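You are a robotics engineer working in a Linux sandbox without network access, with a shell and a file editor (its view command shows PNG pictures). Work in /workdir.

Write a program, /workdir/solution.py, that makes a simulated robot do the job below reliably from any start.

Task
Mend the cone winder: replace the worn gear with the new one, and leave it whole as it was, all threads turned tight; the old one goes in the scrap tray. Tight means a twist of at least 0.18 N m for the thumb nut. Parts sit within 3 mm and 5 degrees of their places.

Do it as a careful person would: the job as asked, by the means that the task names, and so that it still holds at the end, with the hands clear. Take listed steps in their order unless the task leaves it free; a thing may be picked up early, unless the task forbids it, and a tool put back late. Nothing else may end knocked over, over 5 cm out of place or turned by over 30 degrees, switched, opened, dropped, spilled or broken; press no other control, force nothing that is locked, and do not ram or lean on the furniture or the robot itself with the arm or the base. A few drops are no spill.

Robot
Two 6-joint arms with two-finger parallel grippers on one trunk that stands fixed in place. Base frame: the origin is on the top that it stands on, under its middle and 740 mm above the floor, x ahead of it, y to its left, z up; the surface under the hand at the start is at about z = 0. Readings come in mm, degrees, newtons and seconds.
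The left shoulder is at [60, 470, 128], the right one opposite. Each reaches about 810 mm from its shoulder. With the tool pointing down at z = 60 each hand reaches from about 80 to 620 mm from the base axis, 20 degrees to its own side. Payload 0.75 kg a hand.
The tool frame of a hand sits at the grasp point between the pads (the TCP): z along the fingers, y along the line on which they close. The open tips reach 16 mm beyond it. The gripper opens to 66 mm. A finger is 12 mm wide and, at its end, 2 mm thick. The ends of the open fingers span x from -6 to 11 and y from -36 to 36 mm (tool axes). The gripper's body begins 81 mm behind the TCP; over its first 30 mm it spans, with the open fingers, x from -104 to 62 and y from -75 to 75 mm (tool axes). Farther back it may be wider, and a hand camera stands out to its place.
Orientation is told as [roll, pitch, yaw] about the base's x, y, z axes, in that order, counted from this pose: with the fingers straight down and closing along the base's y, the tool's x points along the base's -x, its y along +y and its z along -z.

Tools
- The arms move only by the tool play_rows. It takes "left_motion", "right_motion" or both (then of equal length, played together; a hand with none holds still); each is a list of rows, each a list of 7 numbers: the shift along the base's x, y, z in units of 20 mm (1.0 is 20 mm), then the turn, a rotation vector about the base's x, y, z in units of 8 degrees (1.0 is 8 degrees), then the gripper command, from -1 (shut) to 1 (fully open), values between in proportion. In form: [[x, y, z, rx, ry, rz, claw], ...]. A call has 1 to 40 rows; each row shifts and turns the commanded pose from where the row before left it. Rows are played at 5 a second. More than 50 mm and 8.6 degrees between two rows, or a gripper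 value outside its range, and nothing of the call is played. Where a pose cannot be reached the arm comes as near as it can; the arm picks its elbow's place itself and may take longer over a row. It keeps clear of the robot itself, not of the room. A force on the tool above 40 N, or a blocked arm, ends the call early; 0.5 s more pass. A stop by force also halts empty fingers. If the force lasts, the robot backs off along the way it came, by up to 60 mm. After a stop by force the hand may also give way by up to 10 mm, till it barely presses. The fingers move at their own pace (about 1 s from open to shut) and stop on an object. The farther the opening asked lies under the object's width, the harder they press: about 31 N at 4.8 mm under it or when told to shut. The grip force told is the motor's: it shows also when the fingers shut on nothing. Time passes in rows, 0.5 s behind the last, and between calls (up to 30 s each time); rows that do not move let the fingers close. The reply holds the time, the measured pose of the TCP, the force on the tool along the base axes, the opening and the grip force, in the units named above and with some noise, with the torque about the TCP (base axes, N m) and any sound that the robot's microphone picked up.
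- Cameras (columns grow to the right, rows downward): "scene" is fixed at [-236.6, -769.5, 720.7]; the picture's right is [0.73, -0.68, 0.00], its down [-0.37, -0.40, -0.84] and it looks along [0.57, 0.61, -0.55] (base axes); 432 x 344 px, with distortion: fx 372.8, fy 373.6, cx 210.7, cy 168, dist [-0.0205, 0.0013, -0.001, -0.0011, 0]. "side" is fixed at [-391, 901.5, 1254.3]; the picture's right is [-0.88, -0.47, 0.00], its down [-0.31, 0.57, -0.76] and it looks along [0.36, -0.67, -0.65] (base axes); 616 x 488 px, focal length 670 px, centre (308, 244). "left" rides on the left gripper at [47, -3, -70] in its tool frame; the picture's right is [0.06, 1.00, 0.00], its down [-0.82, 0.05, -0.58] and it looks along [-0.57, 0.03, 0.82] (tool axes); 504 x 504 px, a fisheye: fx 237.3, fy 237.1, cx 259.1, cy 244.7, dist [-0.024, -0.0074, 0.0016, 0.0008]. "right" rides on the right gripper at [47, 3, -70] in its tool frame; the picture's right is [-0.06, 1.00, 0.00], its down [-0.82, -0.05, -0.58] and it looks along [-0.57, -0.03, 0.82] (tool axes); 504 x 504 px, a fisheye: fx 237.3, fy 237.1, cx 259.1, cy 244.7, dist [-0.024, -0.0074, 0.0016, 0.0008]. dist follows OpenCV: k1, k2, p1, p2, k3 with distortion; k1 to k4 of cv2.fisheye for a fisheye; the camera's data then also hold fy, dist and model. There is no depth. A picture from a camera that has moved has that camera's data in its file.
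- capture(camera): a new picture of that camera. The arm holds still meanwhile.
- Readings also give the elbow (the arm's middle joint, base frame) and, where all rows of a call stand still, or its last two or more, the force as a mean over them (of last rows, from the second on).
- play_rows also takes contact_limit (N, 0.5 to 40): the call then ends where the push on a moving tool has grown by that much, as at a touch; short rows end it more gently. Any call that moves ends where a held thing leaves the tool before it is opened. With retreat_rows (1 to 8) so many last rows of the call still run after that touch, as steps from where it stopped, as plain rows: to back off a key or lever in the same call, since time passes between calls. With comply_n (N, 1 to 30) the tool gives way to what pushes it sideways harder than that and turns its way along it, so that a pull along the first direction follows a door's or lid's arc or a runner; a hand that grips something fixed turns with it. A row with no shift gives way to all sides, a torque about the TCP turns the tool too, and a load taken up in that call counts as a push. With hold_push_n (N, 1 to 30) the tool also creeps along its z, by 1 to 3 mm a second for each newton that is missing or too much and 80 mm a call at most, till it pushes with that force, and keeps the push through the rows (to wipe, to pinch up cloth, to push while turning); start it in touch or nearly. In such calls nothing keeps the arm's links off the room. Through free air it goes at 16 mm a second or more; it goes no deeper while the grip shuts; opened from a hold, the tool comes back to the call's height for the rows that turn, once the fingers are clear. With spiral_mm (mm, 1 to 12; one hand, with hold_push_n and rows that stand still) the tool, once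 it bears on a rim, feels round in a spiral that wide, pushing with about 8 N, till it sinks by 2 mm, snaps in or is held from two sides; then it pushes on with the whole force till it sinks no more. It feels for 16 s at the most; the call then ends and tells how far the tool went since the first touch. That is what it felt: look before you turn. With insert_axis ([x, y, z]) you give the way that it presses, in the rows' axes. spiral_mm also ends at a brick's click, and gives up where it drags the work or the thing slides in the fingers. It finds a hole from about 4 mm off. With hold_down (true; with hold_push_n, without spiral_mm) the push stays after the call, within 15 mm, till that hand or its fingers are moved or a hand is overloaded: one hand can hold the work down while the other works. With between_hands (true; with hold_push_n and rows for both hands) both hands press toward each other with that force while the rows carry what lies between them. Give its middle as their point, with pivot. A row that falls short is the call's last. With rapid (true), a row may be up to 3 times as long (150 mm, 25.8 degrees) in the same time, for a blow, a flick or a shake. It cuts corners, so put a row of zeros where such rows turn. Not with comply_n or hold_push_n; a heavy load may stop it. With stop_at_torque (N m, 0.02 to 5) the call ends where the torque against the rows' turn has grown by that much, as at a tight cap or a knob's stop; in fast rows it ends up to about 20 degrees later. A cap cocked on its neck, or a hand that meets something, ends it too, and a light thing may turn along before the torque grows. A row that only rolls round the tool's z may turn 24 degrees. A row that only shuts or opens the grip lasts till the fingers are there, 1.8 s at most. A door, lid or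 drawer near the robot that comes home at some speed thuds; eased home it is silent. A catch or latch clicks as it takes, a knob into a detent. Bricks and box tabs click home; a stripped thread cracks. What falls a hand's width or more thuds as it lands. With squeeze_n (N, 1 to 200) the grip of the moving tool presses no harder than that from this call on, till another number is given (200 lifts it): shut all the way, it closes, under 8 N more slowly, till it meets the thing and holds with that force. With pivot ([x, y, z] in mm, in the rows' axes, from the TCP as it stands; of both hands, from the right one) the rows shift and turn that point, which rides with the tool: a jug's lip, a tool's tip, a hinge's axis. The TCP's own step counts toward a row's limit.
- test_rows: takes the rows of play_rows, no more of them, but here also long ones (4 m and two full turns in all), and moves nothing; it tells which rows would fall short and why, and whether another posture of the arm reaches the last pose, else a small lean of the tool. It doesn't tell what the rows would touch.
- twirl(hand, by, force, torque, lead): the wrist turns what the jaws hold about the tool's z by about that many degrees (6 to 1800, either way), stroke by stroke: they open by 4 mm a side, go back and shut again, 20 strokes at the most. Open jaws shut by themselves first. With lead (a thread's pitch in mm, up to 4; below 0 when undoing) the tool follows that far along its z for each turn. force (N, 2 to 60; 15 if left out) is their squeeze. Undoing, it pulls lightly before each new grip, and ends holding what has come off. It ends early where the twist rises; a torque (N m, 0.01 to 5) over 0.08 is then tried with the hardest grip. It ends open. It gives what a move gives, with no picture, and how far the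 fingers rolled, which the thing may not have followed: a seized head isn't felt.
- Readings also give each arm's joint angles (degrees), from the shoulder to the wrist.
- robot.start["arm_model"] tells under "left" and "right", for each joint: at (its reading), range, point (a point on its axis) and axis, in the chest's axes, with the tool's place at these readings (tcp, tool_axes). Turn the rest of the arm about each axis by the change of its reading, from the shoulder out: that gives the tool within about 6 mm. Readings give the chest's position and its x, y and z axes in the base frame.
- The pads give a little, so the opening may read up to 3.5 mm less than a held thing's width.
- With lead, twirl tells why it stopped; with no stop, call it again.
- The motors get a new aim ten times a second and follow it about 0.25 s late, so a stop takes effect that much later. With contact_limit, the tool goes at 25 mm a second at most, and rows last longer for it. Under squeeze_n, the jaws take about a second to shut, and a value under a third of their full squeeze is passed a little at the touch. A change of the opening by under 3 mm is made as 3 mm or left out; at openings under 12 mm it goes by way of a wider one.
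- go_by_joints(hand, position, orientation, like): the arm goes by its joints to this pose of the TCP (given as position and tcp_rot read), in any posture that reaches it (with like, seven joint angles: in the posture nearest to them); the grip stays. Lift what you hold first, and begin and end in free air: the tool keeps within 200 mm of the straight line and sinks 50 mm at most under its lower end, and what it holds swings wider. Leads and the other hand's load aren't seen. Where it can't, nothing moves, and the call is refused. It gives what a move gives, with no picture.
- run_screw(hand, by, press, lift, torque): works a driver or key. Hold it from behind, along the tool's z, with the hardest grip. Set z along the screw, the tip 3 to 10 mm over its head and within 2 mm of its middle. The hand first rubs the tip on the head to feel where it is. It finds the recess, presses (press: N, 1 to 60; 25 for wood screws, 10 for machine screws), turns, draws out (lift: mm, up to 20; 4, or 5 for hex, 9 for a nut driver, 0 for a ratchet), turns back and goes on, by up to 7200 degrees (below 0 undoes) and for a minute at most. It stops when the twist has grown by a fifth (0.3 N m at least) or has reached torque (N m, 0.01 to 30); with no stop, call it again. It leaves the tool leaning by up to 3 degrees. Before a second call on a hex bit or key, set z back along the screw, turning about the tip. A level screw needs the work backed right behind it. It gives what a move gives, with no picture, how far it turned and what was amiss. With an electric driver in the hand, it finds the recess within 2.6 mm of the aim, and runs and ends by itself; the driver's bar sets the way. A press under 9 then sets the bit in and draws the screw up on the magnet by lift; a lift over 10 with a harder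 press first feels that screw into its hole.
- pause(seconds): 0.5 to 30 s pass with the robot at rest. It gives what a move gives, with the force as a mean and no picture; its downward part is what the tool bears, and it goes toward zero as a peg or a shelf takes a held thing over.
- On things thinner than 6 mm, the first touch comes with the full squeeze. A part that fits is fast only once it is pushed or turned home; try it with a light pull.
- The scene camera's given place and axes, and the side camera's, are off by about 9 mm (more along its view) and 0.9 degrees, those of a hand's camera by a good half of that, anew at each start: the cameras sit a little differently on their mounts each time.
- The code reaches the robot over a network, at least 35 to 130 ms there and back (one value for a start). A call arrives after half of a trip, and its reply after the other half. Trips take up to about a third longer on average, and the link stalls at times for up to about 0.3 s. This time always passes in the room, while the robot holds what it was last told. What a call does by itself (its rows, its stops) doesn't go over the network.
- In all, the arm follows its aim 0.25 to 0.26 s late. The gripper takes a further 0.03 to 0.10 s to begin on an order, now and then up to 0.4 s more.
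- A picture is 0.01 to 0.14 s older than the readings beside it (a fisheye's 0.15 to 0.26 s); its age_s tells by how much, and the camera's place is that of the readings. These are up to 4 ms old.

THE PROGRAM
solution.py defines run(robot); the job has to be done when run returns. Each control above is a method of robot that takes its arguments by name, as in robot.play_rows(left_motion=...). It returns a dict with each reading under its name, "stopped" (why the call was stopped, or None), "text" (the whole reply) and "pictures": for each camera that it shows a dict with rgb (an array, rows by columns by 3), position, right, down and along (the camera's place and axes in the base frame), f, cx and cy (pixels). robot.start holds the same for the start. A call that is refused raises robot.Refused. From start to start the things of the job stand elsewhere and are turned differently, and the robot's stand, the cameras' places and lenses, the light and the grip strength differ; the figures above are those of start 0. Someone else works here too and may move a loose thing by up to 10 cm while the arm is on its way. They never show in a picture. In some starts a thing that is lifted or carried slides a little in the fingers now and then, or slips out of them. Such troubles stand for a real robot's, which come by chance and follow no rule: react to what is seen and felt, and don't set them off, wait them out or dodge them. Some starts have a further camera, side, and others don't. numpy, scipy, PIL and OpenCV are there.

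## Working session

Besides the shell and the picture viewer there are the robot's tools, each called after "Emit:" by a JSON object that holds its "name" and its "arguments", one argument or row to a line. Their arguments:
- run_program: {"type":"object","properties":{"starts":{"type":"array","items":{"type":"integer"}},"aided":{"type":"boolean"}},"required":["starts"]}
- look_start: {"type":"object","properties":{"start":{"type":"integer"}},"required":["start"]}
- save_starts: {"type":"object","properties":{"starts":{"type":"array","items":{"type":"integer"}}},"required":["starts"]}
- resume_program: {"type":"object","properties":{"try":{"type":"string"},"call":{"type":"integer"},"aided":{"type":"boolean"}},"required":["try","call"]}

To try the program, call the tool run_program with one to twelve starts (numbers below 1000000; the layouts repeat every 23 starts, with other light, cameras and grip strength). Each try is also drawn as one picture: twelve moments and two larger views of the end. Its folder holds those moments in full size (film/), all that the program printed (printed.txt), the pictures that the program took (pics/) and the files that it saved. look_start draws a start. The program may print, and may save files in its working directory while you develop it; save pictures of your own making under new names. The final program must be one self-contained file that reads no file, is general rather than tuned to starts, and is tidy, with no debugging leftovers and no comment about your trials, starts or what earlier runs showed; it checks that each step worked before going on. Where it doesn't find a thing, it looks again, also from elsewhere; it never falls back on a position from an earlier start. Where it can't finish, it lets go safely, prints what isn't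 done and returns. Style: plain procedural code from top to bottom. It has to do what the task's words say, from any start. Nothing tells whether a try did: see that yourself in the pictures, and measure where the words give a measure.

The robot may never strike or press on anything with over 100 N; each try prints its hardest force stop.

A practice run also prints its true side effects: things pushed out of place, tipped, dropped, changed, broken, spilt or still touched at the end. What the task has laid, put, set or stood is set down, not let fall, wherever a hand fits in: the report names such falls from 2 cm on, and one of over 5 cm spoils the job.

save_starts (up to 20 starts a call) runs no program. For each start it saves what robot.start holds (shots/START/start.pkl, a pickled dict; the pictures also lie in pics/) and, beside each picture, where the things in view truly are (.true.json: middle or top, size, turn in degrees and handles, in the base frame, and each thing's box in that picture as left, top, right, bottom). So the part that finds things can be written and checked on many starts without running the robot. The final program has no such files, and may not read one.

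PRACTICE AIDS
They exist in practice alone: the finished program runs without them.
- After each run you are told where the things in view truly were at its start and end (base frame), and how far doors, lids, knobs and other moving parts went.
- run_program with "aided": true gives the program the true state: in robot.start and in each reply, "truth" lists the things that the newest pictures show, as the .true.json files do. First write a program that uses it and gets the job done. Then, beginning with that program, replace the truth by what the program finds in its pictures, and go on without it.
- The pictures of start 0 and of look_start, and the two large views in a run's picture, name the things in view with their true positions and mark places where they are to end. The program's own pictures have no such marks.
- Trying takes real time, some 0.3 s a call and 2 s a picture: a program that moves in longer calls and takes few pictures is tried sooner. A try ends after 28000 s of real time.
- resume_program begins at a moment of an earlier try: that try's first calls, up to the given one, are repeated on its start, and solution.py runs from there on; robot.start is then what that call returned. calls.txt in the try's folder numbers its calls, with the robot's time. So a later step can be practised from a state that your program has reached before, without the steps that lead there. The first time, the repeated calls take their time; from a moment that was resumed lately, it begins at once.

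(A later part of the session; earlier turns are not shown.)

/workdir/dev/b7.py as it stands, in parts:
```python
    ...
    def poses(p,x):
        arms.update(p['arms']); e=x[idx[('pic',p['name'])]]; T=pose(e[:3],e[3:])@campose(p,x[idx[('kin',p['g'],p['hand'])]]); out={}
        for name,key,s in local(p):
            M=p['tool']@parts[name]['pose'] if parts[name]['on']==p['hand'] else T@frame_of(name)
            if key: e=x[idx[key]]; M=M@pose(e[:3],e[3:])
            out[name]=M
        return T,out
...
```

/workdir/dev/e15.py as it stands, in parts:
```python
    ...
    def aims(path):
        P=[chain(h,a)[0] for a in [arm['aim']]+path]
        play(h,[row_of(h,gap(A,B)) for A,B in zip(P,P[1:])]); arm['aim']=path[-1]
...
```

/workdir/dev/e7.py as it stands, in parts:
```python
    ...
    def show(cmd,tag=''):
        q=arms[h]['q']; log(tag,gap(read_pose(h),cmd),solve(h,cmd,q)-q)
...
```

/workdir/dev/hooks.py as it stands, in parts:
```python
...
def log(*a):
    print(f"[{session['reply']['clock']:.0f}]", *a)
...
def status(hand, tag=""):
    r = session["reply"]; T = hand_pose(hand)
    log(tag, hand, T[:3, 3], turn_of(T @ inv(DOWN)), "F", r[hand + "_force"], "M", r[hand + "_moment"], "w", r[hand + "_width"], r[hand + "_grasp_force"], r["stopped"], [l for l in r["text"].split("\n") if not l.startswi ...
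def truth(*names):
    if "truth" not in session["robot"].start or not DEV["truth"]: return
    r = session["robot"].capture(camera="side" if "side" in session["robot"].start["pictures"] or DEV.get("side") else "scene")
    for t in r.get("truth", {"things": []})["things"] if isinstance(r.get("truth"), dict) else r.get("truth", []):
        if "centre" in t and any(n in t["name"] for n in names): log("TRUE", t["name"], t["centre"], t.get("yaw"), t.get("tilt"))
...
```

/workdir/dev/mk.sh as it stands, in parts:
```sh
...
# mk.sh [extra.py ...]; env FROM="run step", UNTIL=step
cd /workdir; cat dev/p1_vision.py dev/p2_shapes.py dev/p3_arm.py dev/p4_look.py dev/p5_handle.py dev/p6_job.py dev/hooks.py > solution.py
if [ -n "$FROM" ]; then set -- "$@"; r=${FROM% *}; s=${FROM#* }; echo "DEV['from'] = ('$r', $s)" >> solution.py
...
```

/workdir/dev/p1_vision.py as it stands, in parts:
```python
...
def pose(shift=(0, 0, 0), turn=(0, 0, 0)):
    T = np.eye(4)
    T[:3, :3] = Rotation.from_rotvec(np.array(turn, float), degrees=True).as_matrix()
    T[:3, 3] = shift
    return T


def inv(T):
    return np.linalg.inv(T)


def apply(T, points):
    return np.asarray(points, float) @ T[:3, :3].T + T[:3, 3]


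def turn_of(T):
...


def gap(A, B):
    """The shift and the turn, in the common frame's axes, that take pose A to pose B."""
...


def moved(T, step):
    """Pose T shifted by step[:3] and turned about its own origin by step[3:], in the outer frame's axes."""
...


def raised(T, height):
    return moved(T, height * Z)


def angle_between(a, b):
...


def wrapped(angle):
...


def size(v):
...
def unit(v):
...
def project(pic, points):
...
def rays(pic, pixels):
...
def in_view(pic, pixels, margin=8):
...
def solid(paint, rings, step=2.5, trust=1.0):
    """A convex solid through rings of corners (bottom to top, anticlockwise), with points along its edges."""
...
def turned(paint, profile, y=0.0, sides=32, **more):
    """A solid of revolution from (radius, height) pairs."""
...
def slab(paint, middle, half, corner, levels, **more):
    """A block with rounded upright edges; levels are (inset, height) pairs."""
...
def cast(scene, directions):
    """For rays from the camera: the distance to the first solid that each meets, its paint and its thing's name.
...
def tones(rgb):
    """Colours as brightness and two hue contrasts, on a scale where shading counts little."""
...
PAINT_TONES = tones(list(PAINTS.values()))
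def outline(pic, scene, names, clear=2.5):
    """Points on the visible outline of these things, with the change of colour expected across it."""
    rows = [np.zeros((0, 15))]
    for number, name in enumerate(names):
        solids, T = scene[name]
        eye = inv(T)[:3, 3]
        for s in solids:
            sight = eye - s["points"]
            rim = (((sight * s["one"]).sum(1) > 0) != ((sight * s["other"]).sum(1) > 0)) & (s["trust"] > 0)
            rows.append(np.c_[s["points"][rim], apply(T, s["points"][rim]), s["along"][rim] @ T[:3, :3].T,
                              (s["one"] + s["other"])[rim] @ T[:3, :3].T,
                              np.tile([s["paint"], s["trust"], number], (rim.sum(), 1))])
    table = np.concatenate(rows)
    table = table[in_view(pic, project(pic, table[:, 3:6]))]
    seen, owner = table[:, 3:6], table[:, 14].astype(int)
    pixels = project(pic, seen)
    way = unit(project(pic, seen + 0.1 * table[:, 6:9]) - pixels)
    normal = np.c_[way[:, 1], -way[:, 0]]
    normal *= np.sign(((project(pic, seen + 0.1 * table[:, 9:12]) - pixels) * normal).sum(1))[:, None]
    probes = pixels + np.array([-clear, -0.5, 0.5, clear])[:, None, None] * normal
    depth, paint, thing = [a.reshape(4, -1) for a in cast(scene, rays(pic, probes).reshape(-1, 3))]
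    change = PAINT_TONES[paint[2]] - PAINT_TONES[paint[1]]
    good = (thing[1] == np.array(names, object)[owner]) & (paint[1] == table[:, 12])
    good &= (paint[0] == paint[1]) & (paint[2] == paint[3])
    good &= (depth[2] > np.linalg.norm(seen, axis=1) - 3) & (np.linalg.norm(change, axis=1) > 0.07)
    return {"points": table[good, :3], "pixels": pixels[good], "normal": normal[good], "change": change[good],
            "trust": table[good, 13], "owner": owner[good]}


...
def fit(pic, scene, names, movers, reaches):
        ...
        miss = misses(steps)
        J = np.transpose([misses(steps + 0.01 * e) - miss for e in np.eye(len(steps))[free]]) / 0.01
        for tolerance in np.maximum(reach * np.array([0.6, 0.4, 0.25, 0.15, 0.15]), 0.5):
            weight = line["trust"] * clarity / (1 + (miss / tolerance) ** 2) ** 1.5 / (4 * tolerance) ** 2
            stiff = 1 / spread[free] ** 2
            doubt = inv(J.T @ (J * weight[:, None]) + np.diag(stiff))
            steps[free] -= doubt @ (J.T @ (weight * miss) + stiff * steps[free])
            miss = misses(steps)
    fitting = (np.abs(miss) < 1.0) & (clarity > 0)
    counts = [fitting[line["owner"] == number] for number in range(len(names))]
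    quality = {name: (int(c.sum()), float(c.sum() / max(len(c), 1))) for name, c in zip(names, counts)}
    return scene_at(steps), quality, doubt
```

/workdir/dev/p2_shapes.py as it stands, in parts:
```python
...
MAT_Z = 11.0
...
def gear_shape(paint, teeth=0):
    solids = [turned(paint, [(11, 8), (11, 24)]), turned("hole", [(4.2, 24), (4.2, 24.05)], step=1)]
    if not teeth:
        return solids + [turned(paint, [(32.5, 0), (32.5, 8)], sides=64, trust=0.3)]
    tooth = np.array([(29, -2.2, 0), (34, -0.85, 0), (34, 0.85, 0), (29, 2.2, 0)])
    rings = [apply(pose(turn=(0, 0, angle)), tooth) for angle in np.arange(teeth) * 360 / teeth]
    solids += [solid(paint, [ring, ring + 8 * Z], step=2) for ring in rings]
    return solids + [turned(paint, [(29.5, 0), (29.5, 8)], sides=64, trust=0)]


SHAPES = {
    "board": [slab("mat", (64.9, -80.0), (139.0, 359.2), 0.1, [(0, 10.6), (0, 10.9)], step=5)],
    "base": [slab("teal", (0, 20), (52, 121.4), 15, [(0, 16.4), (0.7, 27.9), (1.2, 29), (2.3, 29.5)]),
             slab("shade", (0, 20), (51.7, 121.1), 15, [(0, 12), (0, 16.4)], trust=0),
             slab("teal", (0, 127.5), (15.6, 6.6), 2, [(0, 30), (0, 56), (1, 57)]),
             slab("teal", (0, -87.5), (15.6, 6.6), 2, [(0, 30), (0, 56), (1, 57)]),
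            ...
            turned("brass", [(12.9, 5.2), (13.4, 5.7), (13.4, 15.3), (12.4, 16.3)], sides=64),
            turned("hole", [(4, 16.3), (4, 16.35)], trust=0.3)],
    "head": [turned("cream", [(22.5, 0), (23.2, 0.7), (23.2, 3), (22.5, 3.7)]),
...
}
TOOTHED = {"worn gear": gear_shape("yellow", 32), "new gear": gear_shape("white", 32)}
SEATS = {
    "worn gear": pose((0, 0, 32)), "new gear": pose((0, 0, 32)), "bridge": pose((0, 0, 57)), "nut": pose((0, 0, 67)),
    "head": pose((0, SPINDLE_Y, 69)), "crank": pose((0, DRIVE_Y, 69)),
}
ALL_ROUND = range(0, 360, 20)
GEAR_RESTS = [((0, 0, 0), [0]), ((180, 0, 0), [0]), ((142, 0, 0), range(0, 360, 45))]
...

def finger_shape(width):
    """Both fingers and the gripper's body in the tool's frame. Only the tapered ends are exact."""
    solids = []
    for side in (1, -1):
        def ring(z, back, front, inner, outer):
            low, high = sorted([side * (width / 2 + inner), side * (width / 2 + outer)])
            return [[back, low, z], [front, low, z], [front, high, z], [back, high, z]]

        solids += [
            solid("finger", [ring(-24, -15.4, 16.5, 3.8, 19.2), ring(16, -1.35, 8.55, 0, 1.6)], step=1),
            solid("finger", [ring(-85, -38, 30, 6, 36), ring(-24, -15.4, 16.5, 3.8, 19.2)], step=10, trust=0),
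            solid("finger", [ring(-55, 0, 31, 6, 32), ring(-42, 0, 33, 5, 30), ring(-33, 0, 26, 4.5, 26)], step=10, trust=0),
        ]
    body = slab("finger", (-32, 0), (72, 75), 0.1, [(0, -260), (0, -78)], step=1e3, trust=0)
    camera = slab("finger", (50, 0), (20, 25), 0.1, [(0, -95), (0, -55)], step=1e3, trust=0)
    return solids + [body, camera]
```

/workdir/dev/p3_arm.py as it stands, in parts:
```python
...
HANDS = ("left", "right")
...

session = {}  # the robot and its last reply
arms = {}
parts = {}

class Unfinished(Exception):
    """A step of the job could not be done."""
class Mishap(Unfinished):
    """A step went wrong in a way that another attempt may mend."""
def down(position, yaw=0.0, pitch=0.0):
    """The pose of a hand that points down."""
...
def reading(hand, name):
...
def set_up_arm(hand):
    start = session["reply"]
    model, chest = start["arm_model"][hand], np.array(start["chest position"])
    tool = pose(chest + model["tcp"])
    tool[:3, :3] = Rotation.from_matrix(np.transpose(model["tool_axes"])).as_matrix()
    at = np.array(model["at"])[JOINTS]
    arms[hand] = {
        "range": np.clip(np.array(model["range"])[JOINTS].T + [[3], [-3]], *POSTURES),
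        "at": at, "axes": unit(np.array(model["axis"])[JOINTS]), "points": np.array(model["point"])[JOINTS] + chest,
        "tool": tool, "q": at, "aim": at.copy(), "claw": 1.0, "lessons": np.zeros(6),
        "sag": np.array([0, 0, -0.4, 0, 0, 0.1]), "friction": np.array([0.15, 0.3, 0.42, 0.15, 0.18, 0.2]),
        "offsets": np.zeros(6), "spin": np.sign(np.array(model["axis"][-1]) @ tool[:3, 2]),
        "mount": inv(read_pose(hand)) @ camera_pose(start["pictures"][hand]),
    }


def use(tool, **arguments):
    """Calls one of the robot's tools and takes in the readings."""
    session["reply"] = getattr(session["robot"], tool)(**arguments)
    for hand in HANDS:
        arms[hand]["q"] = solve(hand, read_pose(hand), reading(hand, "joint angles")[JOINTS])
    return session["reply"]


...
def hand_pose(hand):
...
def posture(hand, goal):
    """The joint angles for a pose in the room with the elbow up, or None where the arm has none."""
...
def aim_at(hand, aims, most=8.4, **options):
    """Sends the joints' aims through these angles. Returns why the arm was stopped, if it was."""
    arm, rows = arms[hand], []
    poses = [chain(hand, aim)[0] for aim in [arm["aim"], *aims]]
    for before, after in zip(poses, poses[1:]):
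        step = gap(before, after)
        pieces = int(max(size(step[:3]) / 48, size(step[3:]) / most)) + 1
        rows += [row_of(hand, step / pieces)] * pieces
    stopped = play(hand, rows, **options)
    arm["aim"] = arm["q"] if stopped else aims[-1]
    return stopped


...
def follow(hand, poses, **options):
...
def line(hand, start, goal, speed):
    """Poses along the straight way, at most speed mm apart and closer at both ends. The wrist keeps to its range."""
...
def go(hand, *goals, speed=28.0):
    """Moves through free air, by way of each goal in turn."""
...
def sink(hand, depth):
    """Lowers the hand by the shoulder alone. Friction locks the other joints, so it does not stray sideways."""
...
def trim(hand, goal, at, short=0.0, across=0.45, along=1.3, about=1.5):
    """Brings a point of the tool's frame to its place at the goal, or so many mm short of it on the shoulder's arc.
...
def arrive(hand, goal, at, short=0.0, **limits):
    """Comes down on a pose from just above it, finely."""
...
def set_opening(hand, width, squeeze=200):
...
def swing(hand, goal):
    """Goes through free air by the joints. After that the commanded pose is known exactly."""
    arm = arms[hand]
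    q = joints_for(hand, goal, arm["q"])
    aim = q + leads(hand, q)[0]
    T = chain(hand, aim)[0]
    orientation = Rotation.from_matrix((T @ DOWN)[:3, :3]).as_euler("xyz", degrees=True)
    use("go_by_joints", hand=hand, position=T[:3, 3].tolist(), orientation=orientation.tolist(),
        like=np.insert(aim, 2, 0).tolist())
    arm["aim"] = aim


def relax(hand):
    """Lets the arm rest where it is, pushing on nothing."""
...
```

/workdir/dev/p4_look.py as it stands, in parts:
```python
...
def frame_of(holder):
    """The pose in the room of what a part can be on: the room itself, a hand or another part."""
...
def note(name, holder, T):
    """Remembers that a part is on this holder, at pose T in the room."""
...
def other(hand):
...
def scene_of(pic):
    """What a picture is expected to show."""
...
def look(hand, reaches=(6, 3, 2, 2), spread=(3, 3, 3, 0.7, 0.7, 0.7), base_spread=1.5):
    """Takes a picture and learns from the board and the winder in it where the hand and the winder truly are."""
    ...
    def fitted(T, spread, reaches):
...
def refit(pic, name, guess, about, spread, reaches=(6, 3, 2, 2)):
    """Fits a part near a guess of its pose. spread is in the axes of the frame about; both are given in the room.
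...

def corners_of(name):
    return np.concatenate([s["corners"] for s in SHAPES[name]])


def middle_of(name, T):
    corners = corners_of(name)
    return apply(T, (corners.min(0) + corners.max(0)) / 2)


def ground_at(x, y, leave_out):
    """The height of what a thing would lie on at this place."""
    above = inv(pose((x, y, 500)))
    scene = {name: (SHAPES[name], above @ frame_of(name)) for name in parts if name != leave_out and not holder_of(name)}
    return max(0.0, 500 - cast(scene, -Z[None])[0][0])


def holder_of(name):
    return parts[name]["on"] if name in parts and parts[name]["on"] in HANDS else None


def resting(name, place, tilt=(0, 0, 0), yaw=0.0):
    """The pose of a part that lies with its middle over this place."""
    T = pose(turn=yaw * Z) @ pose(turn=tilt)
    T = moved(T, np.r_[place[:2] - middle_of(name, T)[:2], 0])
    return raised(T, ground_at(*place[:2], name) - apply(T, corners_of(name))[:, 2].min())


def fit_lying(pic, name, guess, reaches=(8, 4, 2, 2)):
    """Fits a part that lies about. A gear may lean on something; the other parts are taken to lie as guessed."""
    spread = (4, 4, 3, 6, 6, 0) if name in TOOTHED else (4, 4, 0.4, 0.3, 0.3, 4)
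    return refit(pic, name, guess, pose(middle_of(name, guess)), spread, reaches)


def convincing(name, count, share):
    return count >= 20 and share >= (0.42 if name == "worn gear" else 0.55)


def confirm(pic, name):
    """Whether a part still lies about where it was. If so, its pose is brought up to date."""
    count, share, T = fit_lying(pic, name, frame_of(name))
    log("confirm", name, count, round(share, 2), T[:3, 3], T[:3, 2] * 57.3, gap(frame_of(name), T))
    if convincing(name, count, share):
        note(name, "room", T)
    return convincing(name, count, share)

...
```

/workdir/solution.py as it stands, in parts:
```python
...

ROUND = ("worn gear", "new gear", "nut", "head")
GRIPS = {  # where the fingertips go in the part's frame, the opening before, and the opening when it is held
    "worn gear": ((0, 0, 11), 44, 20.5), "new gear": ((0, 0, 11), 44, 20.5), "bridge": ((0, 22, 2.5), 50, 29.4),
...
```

View /workdir/v/a.png

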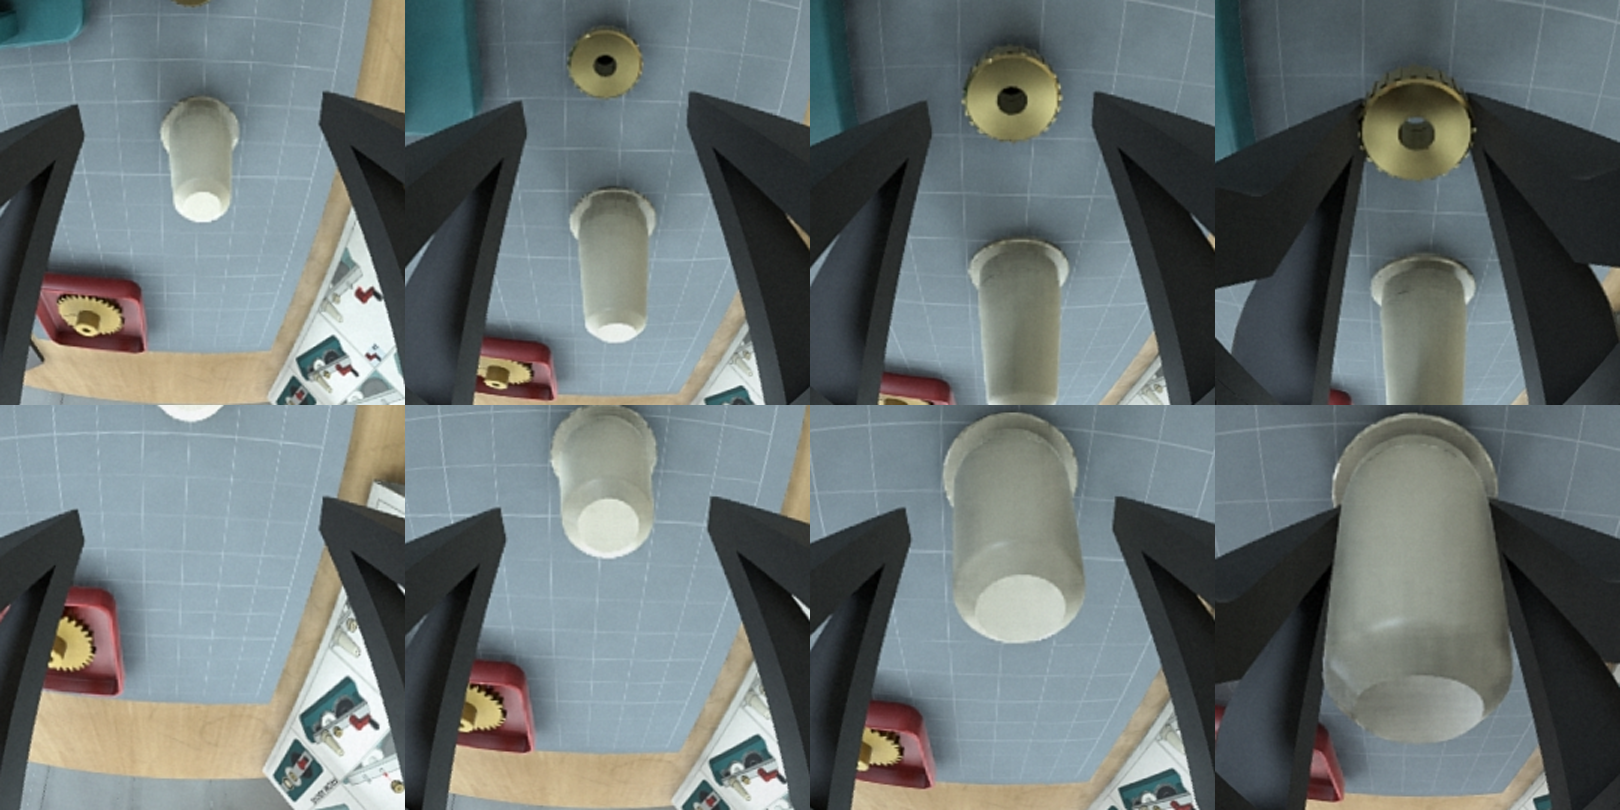

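```bash
cd /workdir && mkdir -p dev/old/ctx5 && cp dev/p*.py dev/hooks.py dev/old/ctx5/ && python3 - <<'E'
p='dev/p1_vision.py'; s=open(p).read()
s=s.replace('''def raised(T, height):''','''def lowest(T, points):
    return apply(T, points)[:, 2].min()


def raised(T, height):''')
s=s.replace('''    return {"points": table[good, :3], "pixels": pixels[good], "normal": normal[good], "change": change[good],
            "trust": table[good, 13], "owner": owner[good]}''','''    return {"points": table[good, :3], "pixels": pixels[good], "normal": normal[good], "change": change[good],
            "trust": table[good, 13], "owner": owner[good], "scale": pic["f"] / np.linalg.norm(seen[good], axis=1)}''')
s=s.replace('''    fitting = (np.abs(miss) < 1.0) & (clarity > 0)''','''    fitting = (np.abs(miss) < np.maximum(1.0, 0.55 * line["scale"])) & (clarity > 0)''')
open(p,'w').write(s)

p='dev/p2_shapes.py'; s=open(p).read()
s=s.replace('''    solids = [turned(paint, [(11, 8), (11, 24)]), turned("hole", [(4.2, 24), (4.2, 24.05)], step=1)]''',
'''    solids = [turned(paint, [(11, 8), (11, 24)]), *[turned("hole", [(4.2, z), (4.2, z + 0.05)], step=1) for z in (-0.05, 24)]]''')
s=s.replace('''            turned("hole", [(4, 16.3), (4, 16.35)], trust=0.3)],''','''            *[turned("hole", [(4, z), (4, z + 0.05)], step=1, trust=0.3) for z in (-0.05, 16.3)]],''')
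a=s.index('ALL_ROUND ='); b=s.index('def finger_shape')
s=s[:a]+'''CORNERS = {name: np.concatenate([s["corners"] for s in solids]) for name, solids in SHAPES.items()}
ENTRIES = {"worn gear": 46, "new gear": 46, "bridge": 21, "nut": 11, "head": 15, "crank": 15}  # the pin's end over each seat
LOOSE = {"nut": 7.0, "head": 5.0, "crank": 3.0}  # how high over its seat a part rests when it is not made fast
ALL_ROUND = range(0, 360, 20)
GEAR_RESTS = [((0, 0, 0), [0]), ((180, 0, 0), [0]), ((144, 0, 0), range(0, 360, 30))]
RESTS = {  # the tilts at which a part can lie, the upright one first, each with the turns that look different
    "worn gear": GEAR_RESTS, "new gear": GEAR_RESTS, "tray": [((0, 0, 0), range(0, 90, 10))],
    "bridge": [((0, 0, 0), range(0, 360, 6))],
    "nut": [((0, 0, 0), [0]), ((180, 0, 0), [0]), ((90, 0, 0), range(0, 360, 30)), ((48, 0, 0), range(0, 360, 30))],
    "head": [((0, 0, 0), [0]), ((99.7, 0, 0), ALL_ROUND)],
    "crank": [((-29, 0, 0), ALL_ROUND), ((-10.7, 89.4, 0), ALL_ROUND), ((-10.7, -89.4, 0), ALL_ROUND)],
}
SURROUNDINGS = [  # the table, and the room to be left for the leaflet and the other things beyond the board
    slab("wood", (0, 0), (900, 900), 0.1, [(0, -50), (0, 0)], step=1e4),
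    solid("white", [[(x, -650, z), (430, -650, z), (430, -195, z), (x, -195, z)] for x, z in ((222, 0), (390, 275))], step=1e4),
    slab("white", (250, 450), (200, 148), 0.1, [(0, 0), (0, 70)], step=1e4),
]


'''+s[b:]
open(p,'w').write(s)

p='dev/p3_arm.py'; s=open(p).read()
s=s.replace('''session = {}  # the robot and its last reply
arms = {}
parts = {}''','''session = {}  # the robot, its last reply and what has been learnt so far
arms = {}
parts = {}  # for each thing whose place is known: what it is on, and its pose on that''')
s=s.replace('''"claw": 1.0, "lessons": np.zeros(6),''','''"rows": 0, "claw": 1.0, "lessons": np.zeros(6),''')
s=s.replace('''    session["reply"] = getattr(session["robot"], tool)(**arguments)
''','''    session["reply"] = getattr(session["robot"], tool)(**arguments)
    session["snaps"] += "snap" in session["reply"]["text"]
''')
s=s.replace('''    arm["aim"] = arm["q"] if stopped else aims[-1]
''','''    arm["aim"], arm["rows"] = (arm["q"], np.inf) if stopped else (aims[-1], arm["rows"] + len(rows))
''')
s=s.replace('''    arm["aim"] = aim


def relax''','''    arm["aim"], arm["rows"] = aim, 0


def relax''')
open(p,'w').write(s)

p='dev/p4_look.py'; s=open(p).read()
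a=s.index('def corners_of')
s=s[:a]+'''def middle_of(name, T):
    return apply(T, (CORNERS[name].min(0) + CORNERS[name].max(0)) / 2)


def place_of(name):
    """What a part is on, or None while it is not known where it is."""
    return parts[name]["on"] if name in parts else None


def load_of(hand):
    return next((name for name in parts if place_of(name) == hand), None)


def lose(name):
    session["last seen"][name] = middle_of(name, frame_of(name))[:2]
    del parts[name]


def off_seat(name, T):
    """The shift and the turn by which a part at pose T is off its place on the winder; a round part's own turn aside."""
    seat = frame_of("base") @ SEATS[name]
    if name in ROUND:
        return np.r_[T[:3, 3] - seat[:3, 3], angle_between(T[:3, 2], Z), 0, 0]
    return gap(seat, T)


def ground_near(place, name):
    """A function that gives the height of what a part would lie on, at points near a place."""
    span = np.ptp(CORNERS[name], axis=0).max() * 0.6 + 20
    steps, eye = np.arange(-span, span, 2.0), np.r_[place[:2], 5000]
    scene = {thing: (SHAPES[thing], pose(-eye) @ frame_of(thing)) for thing in parts if thing != name and place_of(thing) not in HANDS}
    directions = unit(np.stack(np.meshgrid(steps, steps, [-5000.0], indexing="ij"), -1).reshape(-1, 3))
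    heights = np.maximum(0, 5000 + directions[:, 2] * cast(scene, directions)[0]).reshape(len(steps), -1)

    def ground(points):
        cells = np.clip(np.round((points[..., :2] - place[:2] + span) / 2), 0, len(steps) - 1).astype(int)
        return heights[cells[..., 0], cells[..., 1]]

    return ground


LEANS = np.array([pose(turn=(x, y, 0)) for x in range(-21, 22, 3) for y in range(-21, 22, 3)])


def resting(name, place, turn, ground):
    """The pose of a part that lies with its middle over a place, turned so; on uneven ground it leans."""
    points = np.concatenate([s["points"][::3] for s in SHAPES[name]])
    T = turn @ pose(-middle_of(name, np.eye(4)))
    points = apply(T, points)
    leans = LEANS if np.ptp(ground(points + np.r_[place[:2], 0])) > 2 else np.eye(4)[None]
    points = points @ leans[:, :3, :3].transpose(0, 2, 1) + np.r_[place[:2], 0]
    heights = (ground(points) - points[..., 2]).max(1)
    best = (heights + 20 * (1 - leans[:, 2, 2])).argmin()
    return pose((*place[:2], heights[best])) @ leans[best] @ T


def fit_lying(pic, name, guess, reaches=(8, 4, 2, 2), slack=4):
    """Fits a part that lies about. One that lies on level ground is taken to stay on it."""
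    middle, corners = middle_of(name, guess), apply(guess, CORNERS[name])
    level = np.abs(ground_near(middle, name)(corners) - corners[:, 2].min()).max() < 1.5 and name not in TOOTHED
    spread = (slack, slack, 0.4, 0.3, 0.3, slack) if level else (slack, slack, 3, 6, 6, slack)
    return refit(pic, name, guess, pose(middle), spread, reaches)


def fit_seated(pic, name, yaw=0.0, height=0.0):
    """Fits a part on its pin or shaft."""
    guess = frame_of("base") @ SEATS[name] @ pose(height * Z, yaw * Z)
    return refit(pic, name, guess, guess, (0.7, 0.7, 4, 1.5, 1.5, 0.5 if name == "bridge" else 8), (10, 6, 3, 2, 2))


def convincing(name, count, share):
    return count >= 20 and share >= (0.45 if name in ("worn gear", "tray") else 0.55)


def confirm(pic, name):
    """Whether a part still lies where it was. If so, its pose is brought up to date; if not, it counts as lost."""
    count, share, T = fit_lying(pic, name, frame_of(name))
    log("confirm", name, count, round(share, 2), T[:3, 3], T[:3, 2] * 57.3, gap(frame_of(name), T))
    note(name, "room", T) if convincing(name, count, share) else lose(name)
    return name in parts


def likeness_to(pic, name):
    """For every second pixel: its ray, how much its colour is the part's rather than that of what is known to be there,
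    and the point of what is known that it would show."""
    rows, cols = pic["rgb"].shape[:2]
    pixels = np.stack(np.meshgrid(np.arange(0, cols, 2.0), np.arange(0, rows, 2.0)), -1)
    directions, camera = rays(pic, pixels), inv(pic["room"])
    depth, paint, thing = [a.reshape(pixels.shape[:2]) for a in cast(scene_of(pic), directions.reshape(-1, 3))]
    odd = tones(cv2.GaussianBlur(pic["image"], (0, 0), 0.8)[::2, ::2]) - PAINT_TONES[paint]
    odd -= np.median(odd[thing == "board"], axis=0) if (thing == "board").sum() > 500 else 0
    contrast = PAINT_TONES[SHAPES[name][0]["paint"]] - PAINT_TONES[paint]
    strength = np.maximum((contrast ** 2).sum(-1), 0.02)
    along = (odd * contrast).sum(-1) / strength
    astray = np.sqrt(((odd - along[..., None] * contrast) ** 2).sum(-1) / strength)
    likeness = np.clip(np.minimum(along, 1.2) - 0.5 * astray, 0, 1) * in_view(pic, pixels, 4) * ~np.isin(thing, HANDS)
    ways = directions @ camera[:3, :3].T
    fall = np.maximum(-ways[..., 2], 0.05)
    depth = np.minimum(depth, camera[2, 3] / fall) - np.ptp(CORNERS[name], axis=0).min() / 2 / fall
    return directions, likeness.astype(np.float32), camera[:3, 3] + ways * depth[..., None]


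def guesses_for(pic, name, around, radius):
    """Poses in which a part would cover patches of its colour, with how well each does, the best first."""
    directions, likeness, places = likeness_to(pic, name)
    camera, extent = inv(pic["room"]), np.ptp(CORNERS[name], axis=0)
    blur = 0.15 * np.median(extent) * pic["f"] / camera[2, 3]
    smooth = cv2.GaussianBlur(likeness, (0, 0), blur) - 0.7 * cv2.GaussianBlur(likeness, (0, 0), 3 * blur)
    peaks = (smooth == cv2.dilate(smooth, np.ones((15, 15)))) & (smooth > 0.08)
    peaks &= np.linalg.norm(places[..., :2] - around, axis=-1) < radius
    guesses = []
    for row, col in sorted(np.argwhere(peaks), key=lambda peak: -smooth[tuple(peak)])[:4]:
        place = places[row, col]
        ground, width = ground_near(place, name), min(int(0.75 * extent.max() * pic["f"] / size(place - camera[:3, 3]) / 2) + 3, 90)
        patch = np.pad(likeness, 2 * width)[row:row + 4 * width + 1, col:col + 4 * width + 1]
        window = np.pad(directions, [(width, width), (width, width), (0, 0)], "edge")[row:row + 2 * width + 1, col:col + 2 * width + 1]
        for tilt, yaws in RESTS[name]:
            for yaw in yaws:
                turn = pose(turn=yaw * Z) @ pose(turn=tilt)
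                T = resting(name, place, turn, ground)
                paints = cast({name: (SHAPES[name], pic["room"] @ T)}, window.reshape(-1, 3))[1]
                template = (paints == SHAPES[name][0]["paint"]).reshape(window.shape[:2]).astype(np.float32)
                if 0 < template.mean() < 1:
                    _, score, _, best = cv2.minMaxLoc(cv2.matchTemplate(patch, template, cv2.TM_CCOEFF_NORMED))
                    middle = middle_of(name, T)
                    way = camera[:3, :3] @ rays(pic, project(pic, apply(pic["room"], middle)) + 2.0 * (np.array(best) - width))
                    guesses.append((score, camera[:3, 3] + way * (middle[2] - camera[2, 3]) / min(way[2], -0.05), turn))
    guesses.sort(key=lambda guess: -guess[0])
    return [(score, resting(name, place, turn, ground_near(place, name))) for score, place, turn in guesses[:8] if score > 0.45]


def search(pic, name, around, radius=160):
    """Looks for a part by its colour and its outline, in every way that it can lie, within a radius of a place.

    Returns whether it is there beyond doubt, what it is on and its pose, or None if nothing is like it.
    """
    if name in SEATS and size((frame_of("base") @ SEATS[name])[:2, 3] - around) < 60:
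        fits = [fit_seated(pic, name, yaw, height) for yaw in (ALL_ROUND if name == "crank" else [0]) for height in {0, LOOSE.get(name, 0)}]
        count, share, T = max(fits, key=lambda found: found[1] * min(found[0], 40))
        log("search seat", name, count, round(share, 2), off_seat(name, T))
        if convincing(name, count, share - 0.1):
            return True, "base", T
    fits = []
    for score, guess in guesses_for(pic, name, around, radius):
        count, share, T = fit_lying(pic, name, guess, (10, 8, 6, 4, 2, 2), 10)
        log("search", name, round(score, 2), middle_of(name, guess), guess[2, :3], count, round(share, 2), middle_of(name, T), T[2, :3])
        fits.append((convincing(name, count, share), score + share, T))
    if not fits:
        return None
    sure, _, T = max(fits, key=lambda found: found[:2])
    return sure, "room", T
'''
open(p,'w').write(s)
p='dev/p2_shapes.py'; s=open(p).read()
s=s.replace('TOOTHED = {','ROUND = ("worn gear", "new gear", "nut", "head")\nTOOTHED = {')
open(p,'w').write(s)
E
cat > dev/p5_handle.py <<'E'


# ---------------------------------------------------------------- moving among the things

TIP = np.array([3.6, 0, 16.0])  # the middle of the fingertips in the tool's frame
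BODY = np.concatenate([s["corners"] for s in finger_shape(66)[-2:]])
SHOVED = 1.5  # by how many mm the winder may have slid on the board when it was touched
USUAL_YAW = {"left": 90.0, "right": -85.0}
SIDE = {"left": 1, "right": -1}


def tips(place, yaw, pitch=0.0):
    """The pose of a hand whose fingertips are at this place."""
    return down(place, yaw, pitch) @ pose(-TIP)


def yaw_of(T):
    return float(np.degrees(np.arctan2(-T[0, 1], T[1, 1])))


def separation(one, two, least):
    """How far apart two things are at least, if that is less than least. Each is given by its solids and its pose."""
    T = inv(one[1]) @ two[1]
    back, middles, radii = inv(T), apply(T, [b["middle"] for b in two[0]]), np.array([b["radius"] for b in two[0]])
    for a in one[0]:
        for number in np.flatnonzero(np.linalg.norm(middles - a["middle"], axis=1) - radii - a["radius"] < least):
            b = two[0][number]
            apart = [((apply(M, far["corners"]) @ near["normals"].T).min(0) - near["offsets"]).max()
                     for near, far, M in ((a, b, T), (b, a, back))]
            least = min(least, max(apart))
    return least


def is_clear(hand, poses, margin, width=None, leave_out=None):
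    """Whether the hand, with what it holds, keeps this far from everything else at all these poses."""
    own = [(finger_shape(width or float(reading(hand, "width"))), np.eye(4))]
    own += [(SHAPES[name], part["pose"]) for name, part in parts.items() if part["on"] == hand]
    things = [(SHAPES[name], frame_of(name)) for name in parts if name not in ("board", leave_out) and place_of(name) != hand]
    things += [(SURROUNDINGS, np.eye(4)), (finger_shape(float(reading(other(hand), "width"))), hand_pose(other(hand)))]
    return all(separation((solids, T @ local), thing, margin) >= margin for T in poses for solids, local in own for thing in things)


def within_reach(hand, *poses):
    return all(posture(hand, T) is not None for T in poses)


def travel(hand, goal):
    """Goes to a pose in free air by the lowest way that keeps clear of everything: up, across and down."""
    start = hand_pose(hand)
    level = max(start[2, 3], goal[2, 3])
    for margin in (14, 7, 2):
        for height in np.arange(level, 280, 10):
            ends = [raised(T, height - T[2, 3]) for T in (start, goal)]
            if is_clear(hand, ends, margin) and is_clear(hand, line(hand, *ends, 18), margin):
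                if height > level and not within_reach(hand, *ends):
                    break
                log("travel", hand, start[:3, 3].round(), goal[:3, 3].round(), round(yaw_of(goal)), "at", round(height))
                go(hand, *[T for T, end in zip(ends, (start, goal)) if height > end[2, 3] + 1], goal)
                if arms[hand]["rows"] > 400:  # the commanded pose strays a little with every row, and more at a stop
                    swing(hand, goal)
                return
    raise Mishap(f"the {hand} hand has no clear way")


def stand_aside(hand):
    goal = down((20, SIDE[hand] * 230, 195), USUAL_YAW[hand] / 2)
    if size(gap(hand_pose(hand), goal)) > 25:
        travel(hand, goal)


def lower(hand, goal, speed=4.0, **options):
    """Moves the hand straight to a pose, giving way to what it meets. Returns how far above it the hand stays."""
    stopped = follow(hand, line(hand, hand_pose(hand), goal, speed), free=False, **options)
    if stopped:
        raise Mishap(f"the {hand} arm was stopped ({stopped})")
    return hand_pose(hand)[2, 3] - goal[2, 3]


def touch_down(hand, goal):
    """Lowers the hand till it, or what it holds, bears on what is expected at this pose."""
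    return any(lower(hand, raised(goal, -depth)) > 1.5 for depth in (2, 5, 8, 11))


def view_of(hand, place, turn):
    """A pose within reach from which the hand's camera looks down on a place, or on one as near to it as it can."""
    shoulder = apply(arms[hand]["frame"], arms[hand]["points"][1])
    for share in np.arange(0, 0.4, 0.06):
        for height in (130, 155, 180):
            for more in (0, 45, -45, 90, -90, 180):
                above = np.r_[place + share * (shoulder[:2] - place), height]
                view = down(above, USUAL_YAW[hand] + turn + more) @ pose((-35, 0, 0))
                if within_reach(hand, view, raised(view, 25)) and is_clear(hand, [view], 15):
                    return view
    return None


def locate(hand, name):
    """Looks for a part: where it was last, around there, and then all over the hand's side. Returns whether it was found.

    What is like the part from afar is looked at again from straight above.
    """
    last = middle_of(name, frame_of(name))[:2] if name in parts else session["last seen"].get(name)
    places = [] if last is None else [last + shift for shift in ((0, 0), (-70, 70), (70, -70), (70, 70), (-70, -70))]
    places += [np.array([x, SIDE[hand] * y]) for x, y in ((-20, 210), (20, 330), (130, 150), (-110, 90), (100, 0), (-110, 330))]
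    hints = []
    if not load_of(hand):
        set_opening(hand, 66)
    while places:
        place = places.pop(0)
        view = view_of(hand, place, 50 * SIDE[hand] * -sum(size(hint - place) < 30 for hint in hints[:-1]))
        if view is None:
            continue
        travel(hand, view)
        pic = look(hand)
        if name in parts and confirm(pic, name):
            return True
        found = search(pic, name, place)
        if found:
            sure, holder, T = found
            hint = middle_of(name, T)[:2]
            if sure and (holder == "base" or size(hint - place) < 45):
                note(name, holder, T)
                return True
            if sum(size(hint - earlier) < 30 for earlier in hints) < 3 and len(hints) < 9:
                hints.append(hint)
                places.insert(0, hint)
    return False


# ---------------------------------------------------------------- taking and putting the parts

# A grip: the point between the pads in the part's frame, how far the fingertips go past it, the opening before and
# while it is held, the yaws of the hand (None for any) and the least and the most that it may lean from the part's axis.
Grip = namedtuple("Grip", "centre depth opening width yaws leans")
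GEAR_GRIPS = [Grip((0, 0, 17), 6, 44, 20.5, None, (0, 50)), Grip((0, 0, 4), 4, 66, 61.5, None, (60, 180))]
GRIPS = {  # the first grip is the one for fitting the part, a second serves to stand it up
    "worn gear": GEAR_GRIPS, "new gear": GEAR_GRIPS,
    "bridge": [Grip((0, 22, 6.5), 4, 50, 29.4, (90, -90), (0, 60))],
    "nut": [Grip((0, 0, 10), 6, 44, 25.4, None, (0, 180))],
    "head": [Grip((0, 0, 14.5), 5, 56, 34.8, None, (0, 120))],
    "crank": [Grip((0, 0, 12), 5, 44, 25.0, (90, -90), (0, 60)), Grip((0, 38.1, 41), 4, 36, 15.5, (0, 180), (30, 120))],
}
MOST_LEAN = {"worn gear": 30, "new gear": 14, "bridge": 14, "nut": 4, "head": 20, "crank": 24}  # in the fingers, for fitting
HAND_FOR = {"worn gear": "right", "new gear": "right", "bridge": "left", "nut": "right", "head": "right", "crank": "left"}
PARKING = {"worn gear": (-10, -180), "new gear": (-10, -180), "bridge": (130, 120), "nut": (100, -75), "head": (100, -160),
           "crank": (-10, 205)}


def holding(grip, yaw, pitch=0.0):
    """The pose, in a part's frame, of a hand that has this grip on it."""
    return tips(grip.centre, yaw, pitch) @ pose(grip.depth * Z)


def choose_grip(hand, name):
    """A grip and the hand's pose for it in the part's frame: as upright as may be, within reach and clear of other things."""
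    T, choices = frame_of(name), []
    fingertips = [TIP + (x, y, 0) for x in (-5, 5) for y in (-15, 15)]
    for number, grip in enumerate(GRIPS[name]):
        lean = np.degrees(np.arctan2(T[2, 1], T[2, 0])) if angle_between(T[:3, 2], Z) > 20 else USUAL_YAW[hand] - yaw_of(T)
        for yaw in grip.yaws or lean + np.arange(0, 360, 15):
            for pitch in [p for p in range(-175, 181, 5) if grip.leans[0] <= abs(p) <= grip.leans[1]]:
                at = T @ holding(grip, yaw, pitch)
                tilt, slant = angle_between(at[:3, 2], -Z), abs(90 - angle_between(at[:3, 1], Z))
                at = raised(at, max(0, lowest(T, CORNERS[name]) + 2 - lowest(at, fingertips)))
                if tilt < 56 and slant < 32 and lowest(at, BODY) > MAT_Z + 7:
                    cost = max(tilt, abs(pitch)) + 0.5 * slant + 0.1 * abs(wrapped(yaw_of(at) - USUAL_YAW[hand])) + 30 * number
                    choices.append((cost, grip, at))
    choices.sort(key=lambda choice: choice[0])
    for margin, tried in ((7, choices[:40]), (2, choices)):
        for _, grip, at in tried:
            way = [at, raised(at, 15), at @ pose(-20 * Z), at @ pose(-55 * Z)]
            if is_clear(hand, way, margin, grip.opening, name) and within_reach(hand, way[0], way[-1], raised(at, 45)):
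                return grip, inv(T) @ at
    return None


def shut(hand, name, grip, squeeze=200):
    relax(hand)
    arms[hand]["grip"] = grip
    found = set_opening(hand, 0, squeeze)
    status(hand, "shut " + name)
    if place_of(name) == "base":
        session["drift"] = SHOVED
    session["untouched"].discard(name)
    if abs(found - grip.width) > 2.5:
        set_opening(hand, grip.opening)
        lose(name)
        raise Mishap(f"the fingers shut to {found:.0f} mm on the {name}")


def close_on(hand, name, grip, local):
    """Comes down on a part, checking on the way where it is, and shuts the fingers on it."""
    set_opening(hand, grip.opening)
    travel(hand, frame_of(name) @ local @ pose(-55 * Z))
    for back in (55, 20):
        if back < 55:
            go(hand, frame_of(name) @ local @ pose(-back * Z), speed=14)
        pic, before = look(hand), frame_of(name)
        if place_of(name) == "room":
            if not confirm(pic, name):
                raise Mishap(f"the {name} is not where it was")
            spun = turn_of(inv(before) @ frame_of(name))[2]
            local = pose(turn=-spun * Z) @ local if name in ROUND else local
    arrive(hand, frame_of(name) @ local, TIP, across=0.8)
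    shut(hand, name, grip)
    T = inv(hand_pose(hand)) @ frame_of(name)
    parts[name] = {"on": hand, "pose": moved(T, -apply(T, grip.centre)[1] * Y)}


def still_holds(hand):
    return abs(reading(hand, "width") - arms[hand]["grip"].width) < 4


def fit_held(pic, name):
    """Fits a held part where it was in the fingers; failing that, also slid and turned between them."""
    before = frame_of(name)
    about = hand_pose(pic["hand"]) @ pose(TIP - 4 * Z)
    best = refit(pic, name, before, about, (1.5, 0.5, 1.5, 0.7, 2, 0.7))
    if best[1] < 0.7:
        slides = [pose((x, 0, z), (0, tilt, 0)) for x in (0, -7, 7) for z in (0, 6) for tilt in (0, -9, 9, -20, 20)]
        fits = [refit(pic, name, about @ slide @ inv(about) @ before, about, (4, 0.5, 4, 1, 7, 1), (12, 6, 3, 2, 2))
                for slide in slides]
        found = max(fits, key=lambda found: found[1] * min(found[0], 60))
        best = found if found[1] > best[1] + 0.1 else best
    return best


def check_grip(hand, name):
    """Looks how a part sits in the fingers, and where the hand is. Returns whether it is held well enough to be fitted."""
    pic = look(hand)
    if not still_holds(hand):
        raise Mishap(f"the {name} has slipped out of the fingers")
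    count, share, T = fit_held(pic, name)
    log("grip", name, count, round(share, 2), gap(parts[name]["pose"], inv(hand_pose(hand)) @ T), round(angle_between(T[:3, 2], -hand_pose(hand)[:3, 2])))
    note(name, hand, T)
    upright = angle_between(parts[name]["pose"][:3, 2], -Z) < MOST_LEAN[name]
    return upright and share > 0.35 and arms[hand]["grip"] == GRIPS[name][0] and hand == HAND_FOR[name]


def carrying(hand, name, T, yaw):
    """The hand's pose that puts the held part at pose T; a round part is turned so that the hand has this yaw."""
    back = inv(parts[name]["pose"])
    return T @ pose(turn=(yaw - yaw_of(T @ back) if name in ROUND else 0) * Z) @ back


def let_go(hand, name, holder):
    relax(hand)
    note(name, holder, frame_of(name))
    set_opening(hand, arms[hand]["grip"].opening)
    go(hand, hand_pose(hand) @ pose(-35 * Z), speed=12)


def set_down(hand, name, goal, into=None):
    """Carries the held part to where the hand has this pose, till it bears."""
    local = parts[name]["pose"]
    travel(hand, raised(goal, 16))
    check_grip(hand, name)
    if into and not confirm(look(hand), into):
        raise Mishap(f"the {into} is not where it was")
    goal = raised(goal, lowest(goal @ local, CORNERS[name]) - lowest(goal @ parts[name]["pose"], CORNERS[name]))
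    if size(gap(local, parts[name]["pose"])[3:]) > 6:
        raise Mishap(f"the {name} has turned in the fingers")
    go(hand, raised(goal, 4), speed=5)
    if not touch_down(hand, goal):
        raise Mishap(f"the {name} did not come to rest")
    status(hand, "down " + name)


def standing(hand, name):
    """The turn in which to put the held part down: as nearly upright as the hand can lean for over the board."""
    first = arms[hand]["grip"] == GRIPS[name][0]
    upright, back = pose(turn=RESTS[name][0][0] if first else np.zeros(3)), inv(parts[name]["pose"])
    _, across, fingers = (upright @ back)[:3, :3].T
    axis = across * np.copysign(1, np.cross(fingers, -Z) @ across)
    for short in range(0, 180, 3):
        T = pose(turn=short * axis) @ upright
        if lowest(T @ back, BODY) > lowest(T, CORNERS[name]) + 7 and angle_between((T @ back)[:3, 2], -Z) < 56:
            return T, first and short < 4
    raise Mishap(f"the {name} cannot be put down as it is held")


def parking_place(hand, name, turn):
    """The hand's pose that puts the held part, turned so, on a free place of the board which its own hand can reach."""
    back, owner = inv(parts[name]["pose"]), HAND_FOR[name]
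    yaws = [yaw_of(hand_pose(hand))] + [USUAL_YAW[hand] + more for more in (0, 90, -90, 180)]
    spins = [yaw - yaw_of(turn @ back) for yaw in yaws] if name != "bridge" else [0, 180, 90, -90]
    places = [np.array([x, y]) for x in range(-50, 191, 15) for y in range(-405, 256, 15)]
    for place in sorted(places, key=lambda place: size(place - PARKING[name])):
        if not within_reach(owner, down((*place, 90), USUAL_YAW[owner])):
            continue
        for spin in spins:
            T = pose(turn=spin * Z) @ turn
            T = moved(T, np.r_[place - middle_of(name, T)[:2], MAT_Z - lowest(T, CORNERS[name])])
            x, y = apply(T, CORNERS[name])[:, :2].T
            goal, on_board = T @ back, x.min() > -68 and x.max() < 198 and y.max() < 272
            if on_board and is_clear(hand, [raised(goal, 12)], 20, arms[hand]["grip"].opening) and within_reach(hand, goal, raised(goal, 80)):
                return goal
    raise Unfinished(f"there is no free place for the {name}")


def park(hand, name):
    """Stands the held part on the board. One that has to settle by itself must be looked for afresh."""
    turn, steady = standing(hand, name)
    set_down(hand, name, parking_place(hand, name, turn))
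    let_go(hand, name, "room")
    if not steady:
        lose(name)


def make_way(hand, name):
    """Readies a hand for a part: it puts down any other, and the other hand, if empty, stands aside."""
    if not load_of(other(hand)):
        stand_aside(other(hand))
    if load_of(hand) not in (None, name):
        park(hand, load_of(hand))


def find(name):
    """Finds a part that is lost, with whichever hand's camera."""
    for hand in (HAND_FOR.get(name, "right"), other(HAND_FOR.get(name, "right"))):
        if name not in parts:
            make_way(hand, name)
            locate(hand, name)
    if name not in parts:
        raise Unfinished(f"the {name} was not found")


def lift_clear(hand, name):
    """Lifts the held part off the ground, or slowly and straight off its pin."""
    off, start = off_seat(name, frame_of(name)), hand_pose(hand)
    rise = max(12, ENTRIES[name] + 10 - off[2]) if size(off[:2]) < 6 else 12
    for height in [height for height in (6, 16, 32) if height < rise - 8] + [rise]:
        lower(hand, raised(start, height))


def take(name):
    """Gets a part into its own hand, or into the other if only that can get at it. Returns the hand."""
    for hand in (HAND_FOR[name], other(HAND_FOR[name])):
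        if place_of(name) not in HANDS:
            make_way(hand, name)
            choice = (place_of(name) == "base" or locate(hand, name)) and choose_grip(hand, name)
            if choice:
                close_on(hand, name, *choice)
    if place_of(name) not in HANDS:
        raise Unfinished(f"neither hand can get at the {name}" if name in parts else f"the {name} was not found")
    lift_clear(place_of(name), name)
    return place_of(name)


def fetch(name):
    """Gets a part into its own hand, held well. One that has fallen over, or lies out of reach, is first put down aright."""
    for _ in range(6):
        hand = take(name)
        if check_grip(hand, name):
            return make_way(hand, name)
        park(hand, name)
    raise Unfinished(f"the {name} could not be stood up")


FEELING = [(0, 0)] + [radius * np.array([np.cos(a), np.sin(a)]) for radius in (1.2, 2.4) for a in np.arange(6) * np.pi / 3]


def height_over_seat(name):
    return (frame_of(name) - SEATS[name])[2, 3]


def seating(name, yaw, height, shift=(0, 0)):
    return carrying(HAND_FOR[name], name, moved(frame_of("base") @ SEATS[name], np.r_[shift, height]), yaw)


def thread(name, yaw):
    """Brings the held part's hole over the end of its pin or shaft and a few mm down it."""
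    hand, entry = HAND_FOR[name], ENTRIES[name]
    travel(hand, seating(name, yaw, entry + 20))
    if not check_grip(hand, name):
        raise Mishap(f"the {name} has turned in the fingers")
    arrive(hand, seating(name, yaw, entry), parts[name]["pose"][:3, 3], 9, across=1.2, along=2)
    for shift in FEELING:
        if not check_grip(hand, name):
            raise Mishap(f"the {name} has turned in the fingers")
        trim(hand, seating(name, yaw, entry, shift), parts[name]["pose"][:3, 3], 3, about=0.4 if name == "bridge" else 1.5)
        log("over", name, off_seat(name, frame_of(name))); truth(name, "base")
        for _ in range(2):
            if height_over_seat(name) > entry - 2.5:
                sink(hand, height_over_seat(name) - entry + 4)
                log("sunk", name, off_seat(name, frame_of(name)), reading(hand, "force"))
        if height_over_seat(name) < entry - 2:
            return
        relax(hand)
        sink(hand, -4)
    raise Mishap(f"the {name} did not go onto its pin")


def leave_seated(name):
    """Lets go of a part on the winder and looks whether it sits in its place."""
    hand, session["drift"] = HAND_FOR[name], SHOVED
    let_go(hand, name, "base")
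    count, share, T = fit_seated(look(hand), name)
    off = off_seat(name, T)
    log("seated", name, count, round(share, 2), off); truth(name, "base")
    if share < 0.3:
        lose(name)
        raise Mishap(f"the {name} is not seen in its place")
    if convincing(name, count, share) and (size(off[:3]) > 2.6 or size(off[3:]) > 4):
        note(name, "base", T)
        raise Mishap(f"the {name} does not sit in its place")
    parts[name]["pose"] = SEATS[name]
E
sed -i '1,2c import time\nfrom collections import namedtuple\n' dev/p1_vision.py && head -8 dev/p1_vision.py
```

```text
import time
from collections import namedtuple

import cv2
import numpy as np
from scipy.spatial.transform import Rotation

# ---------------------------------------------------------------- poses (4 x 4, mm and degrees)
```

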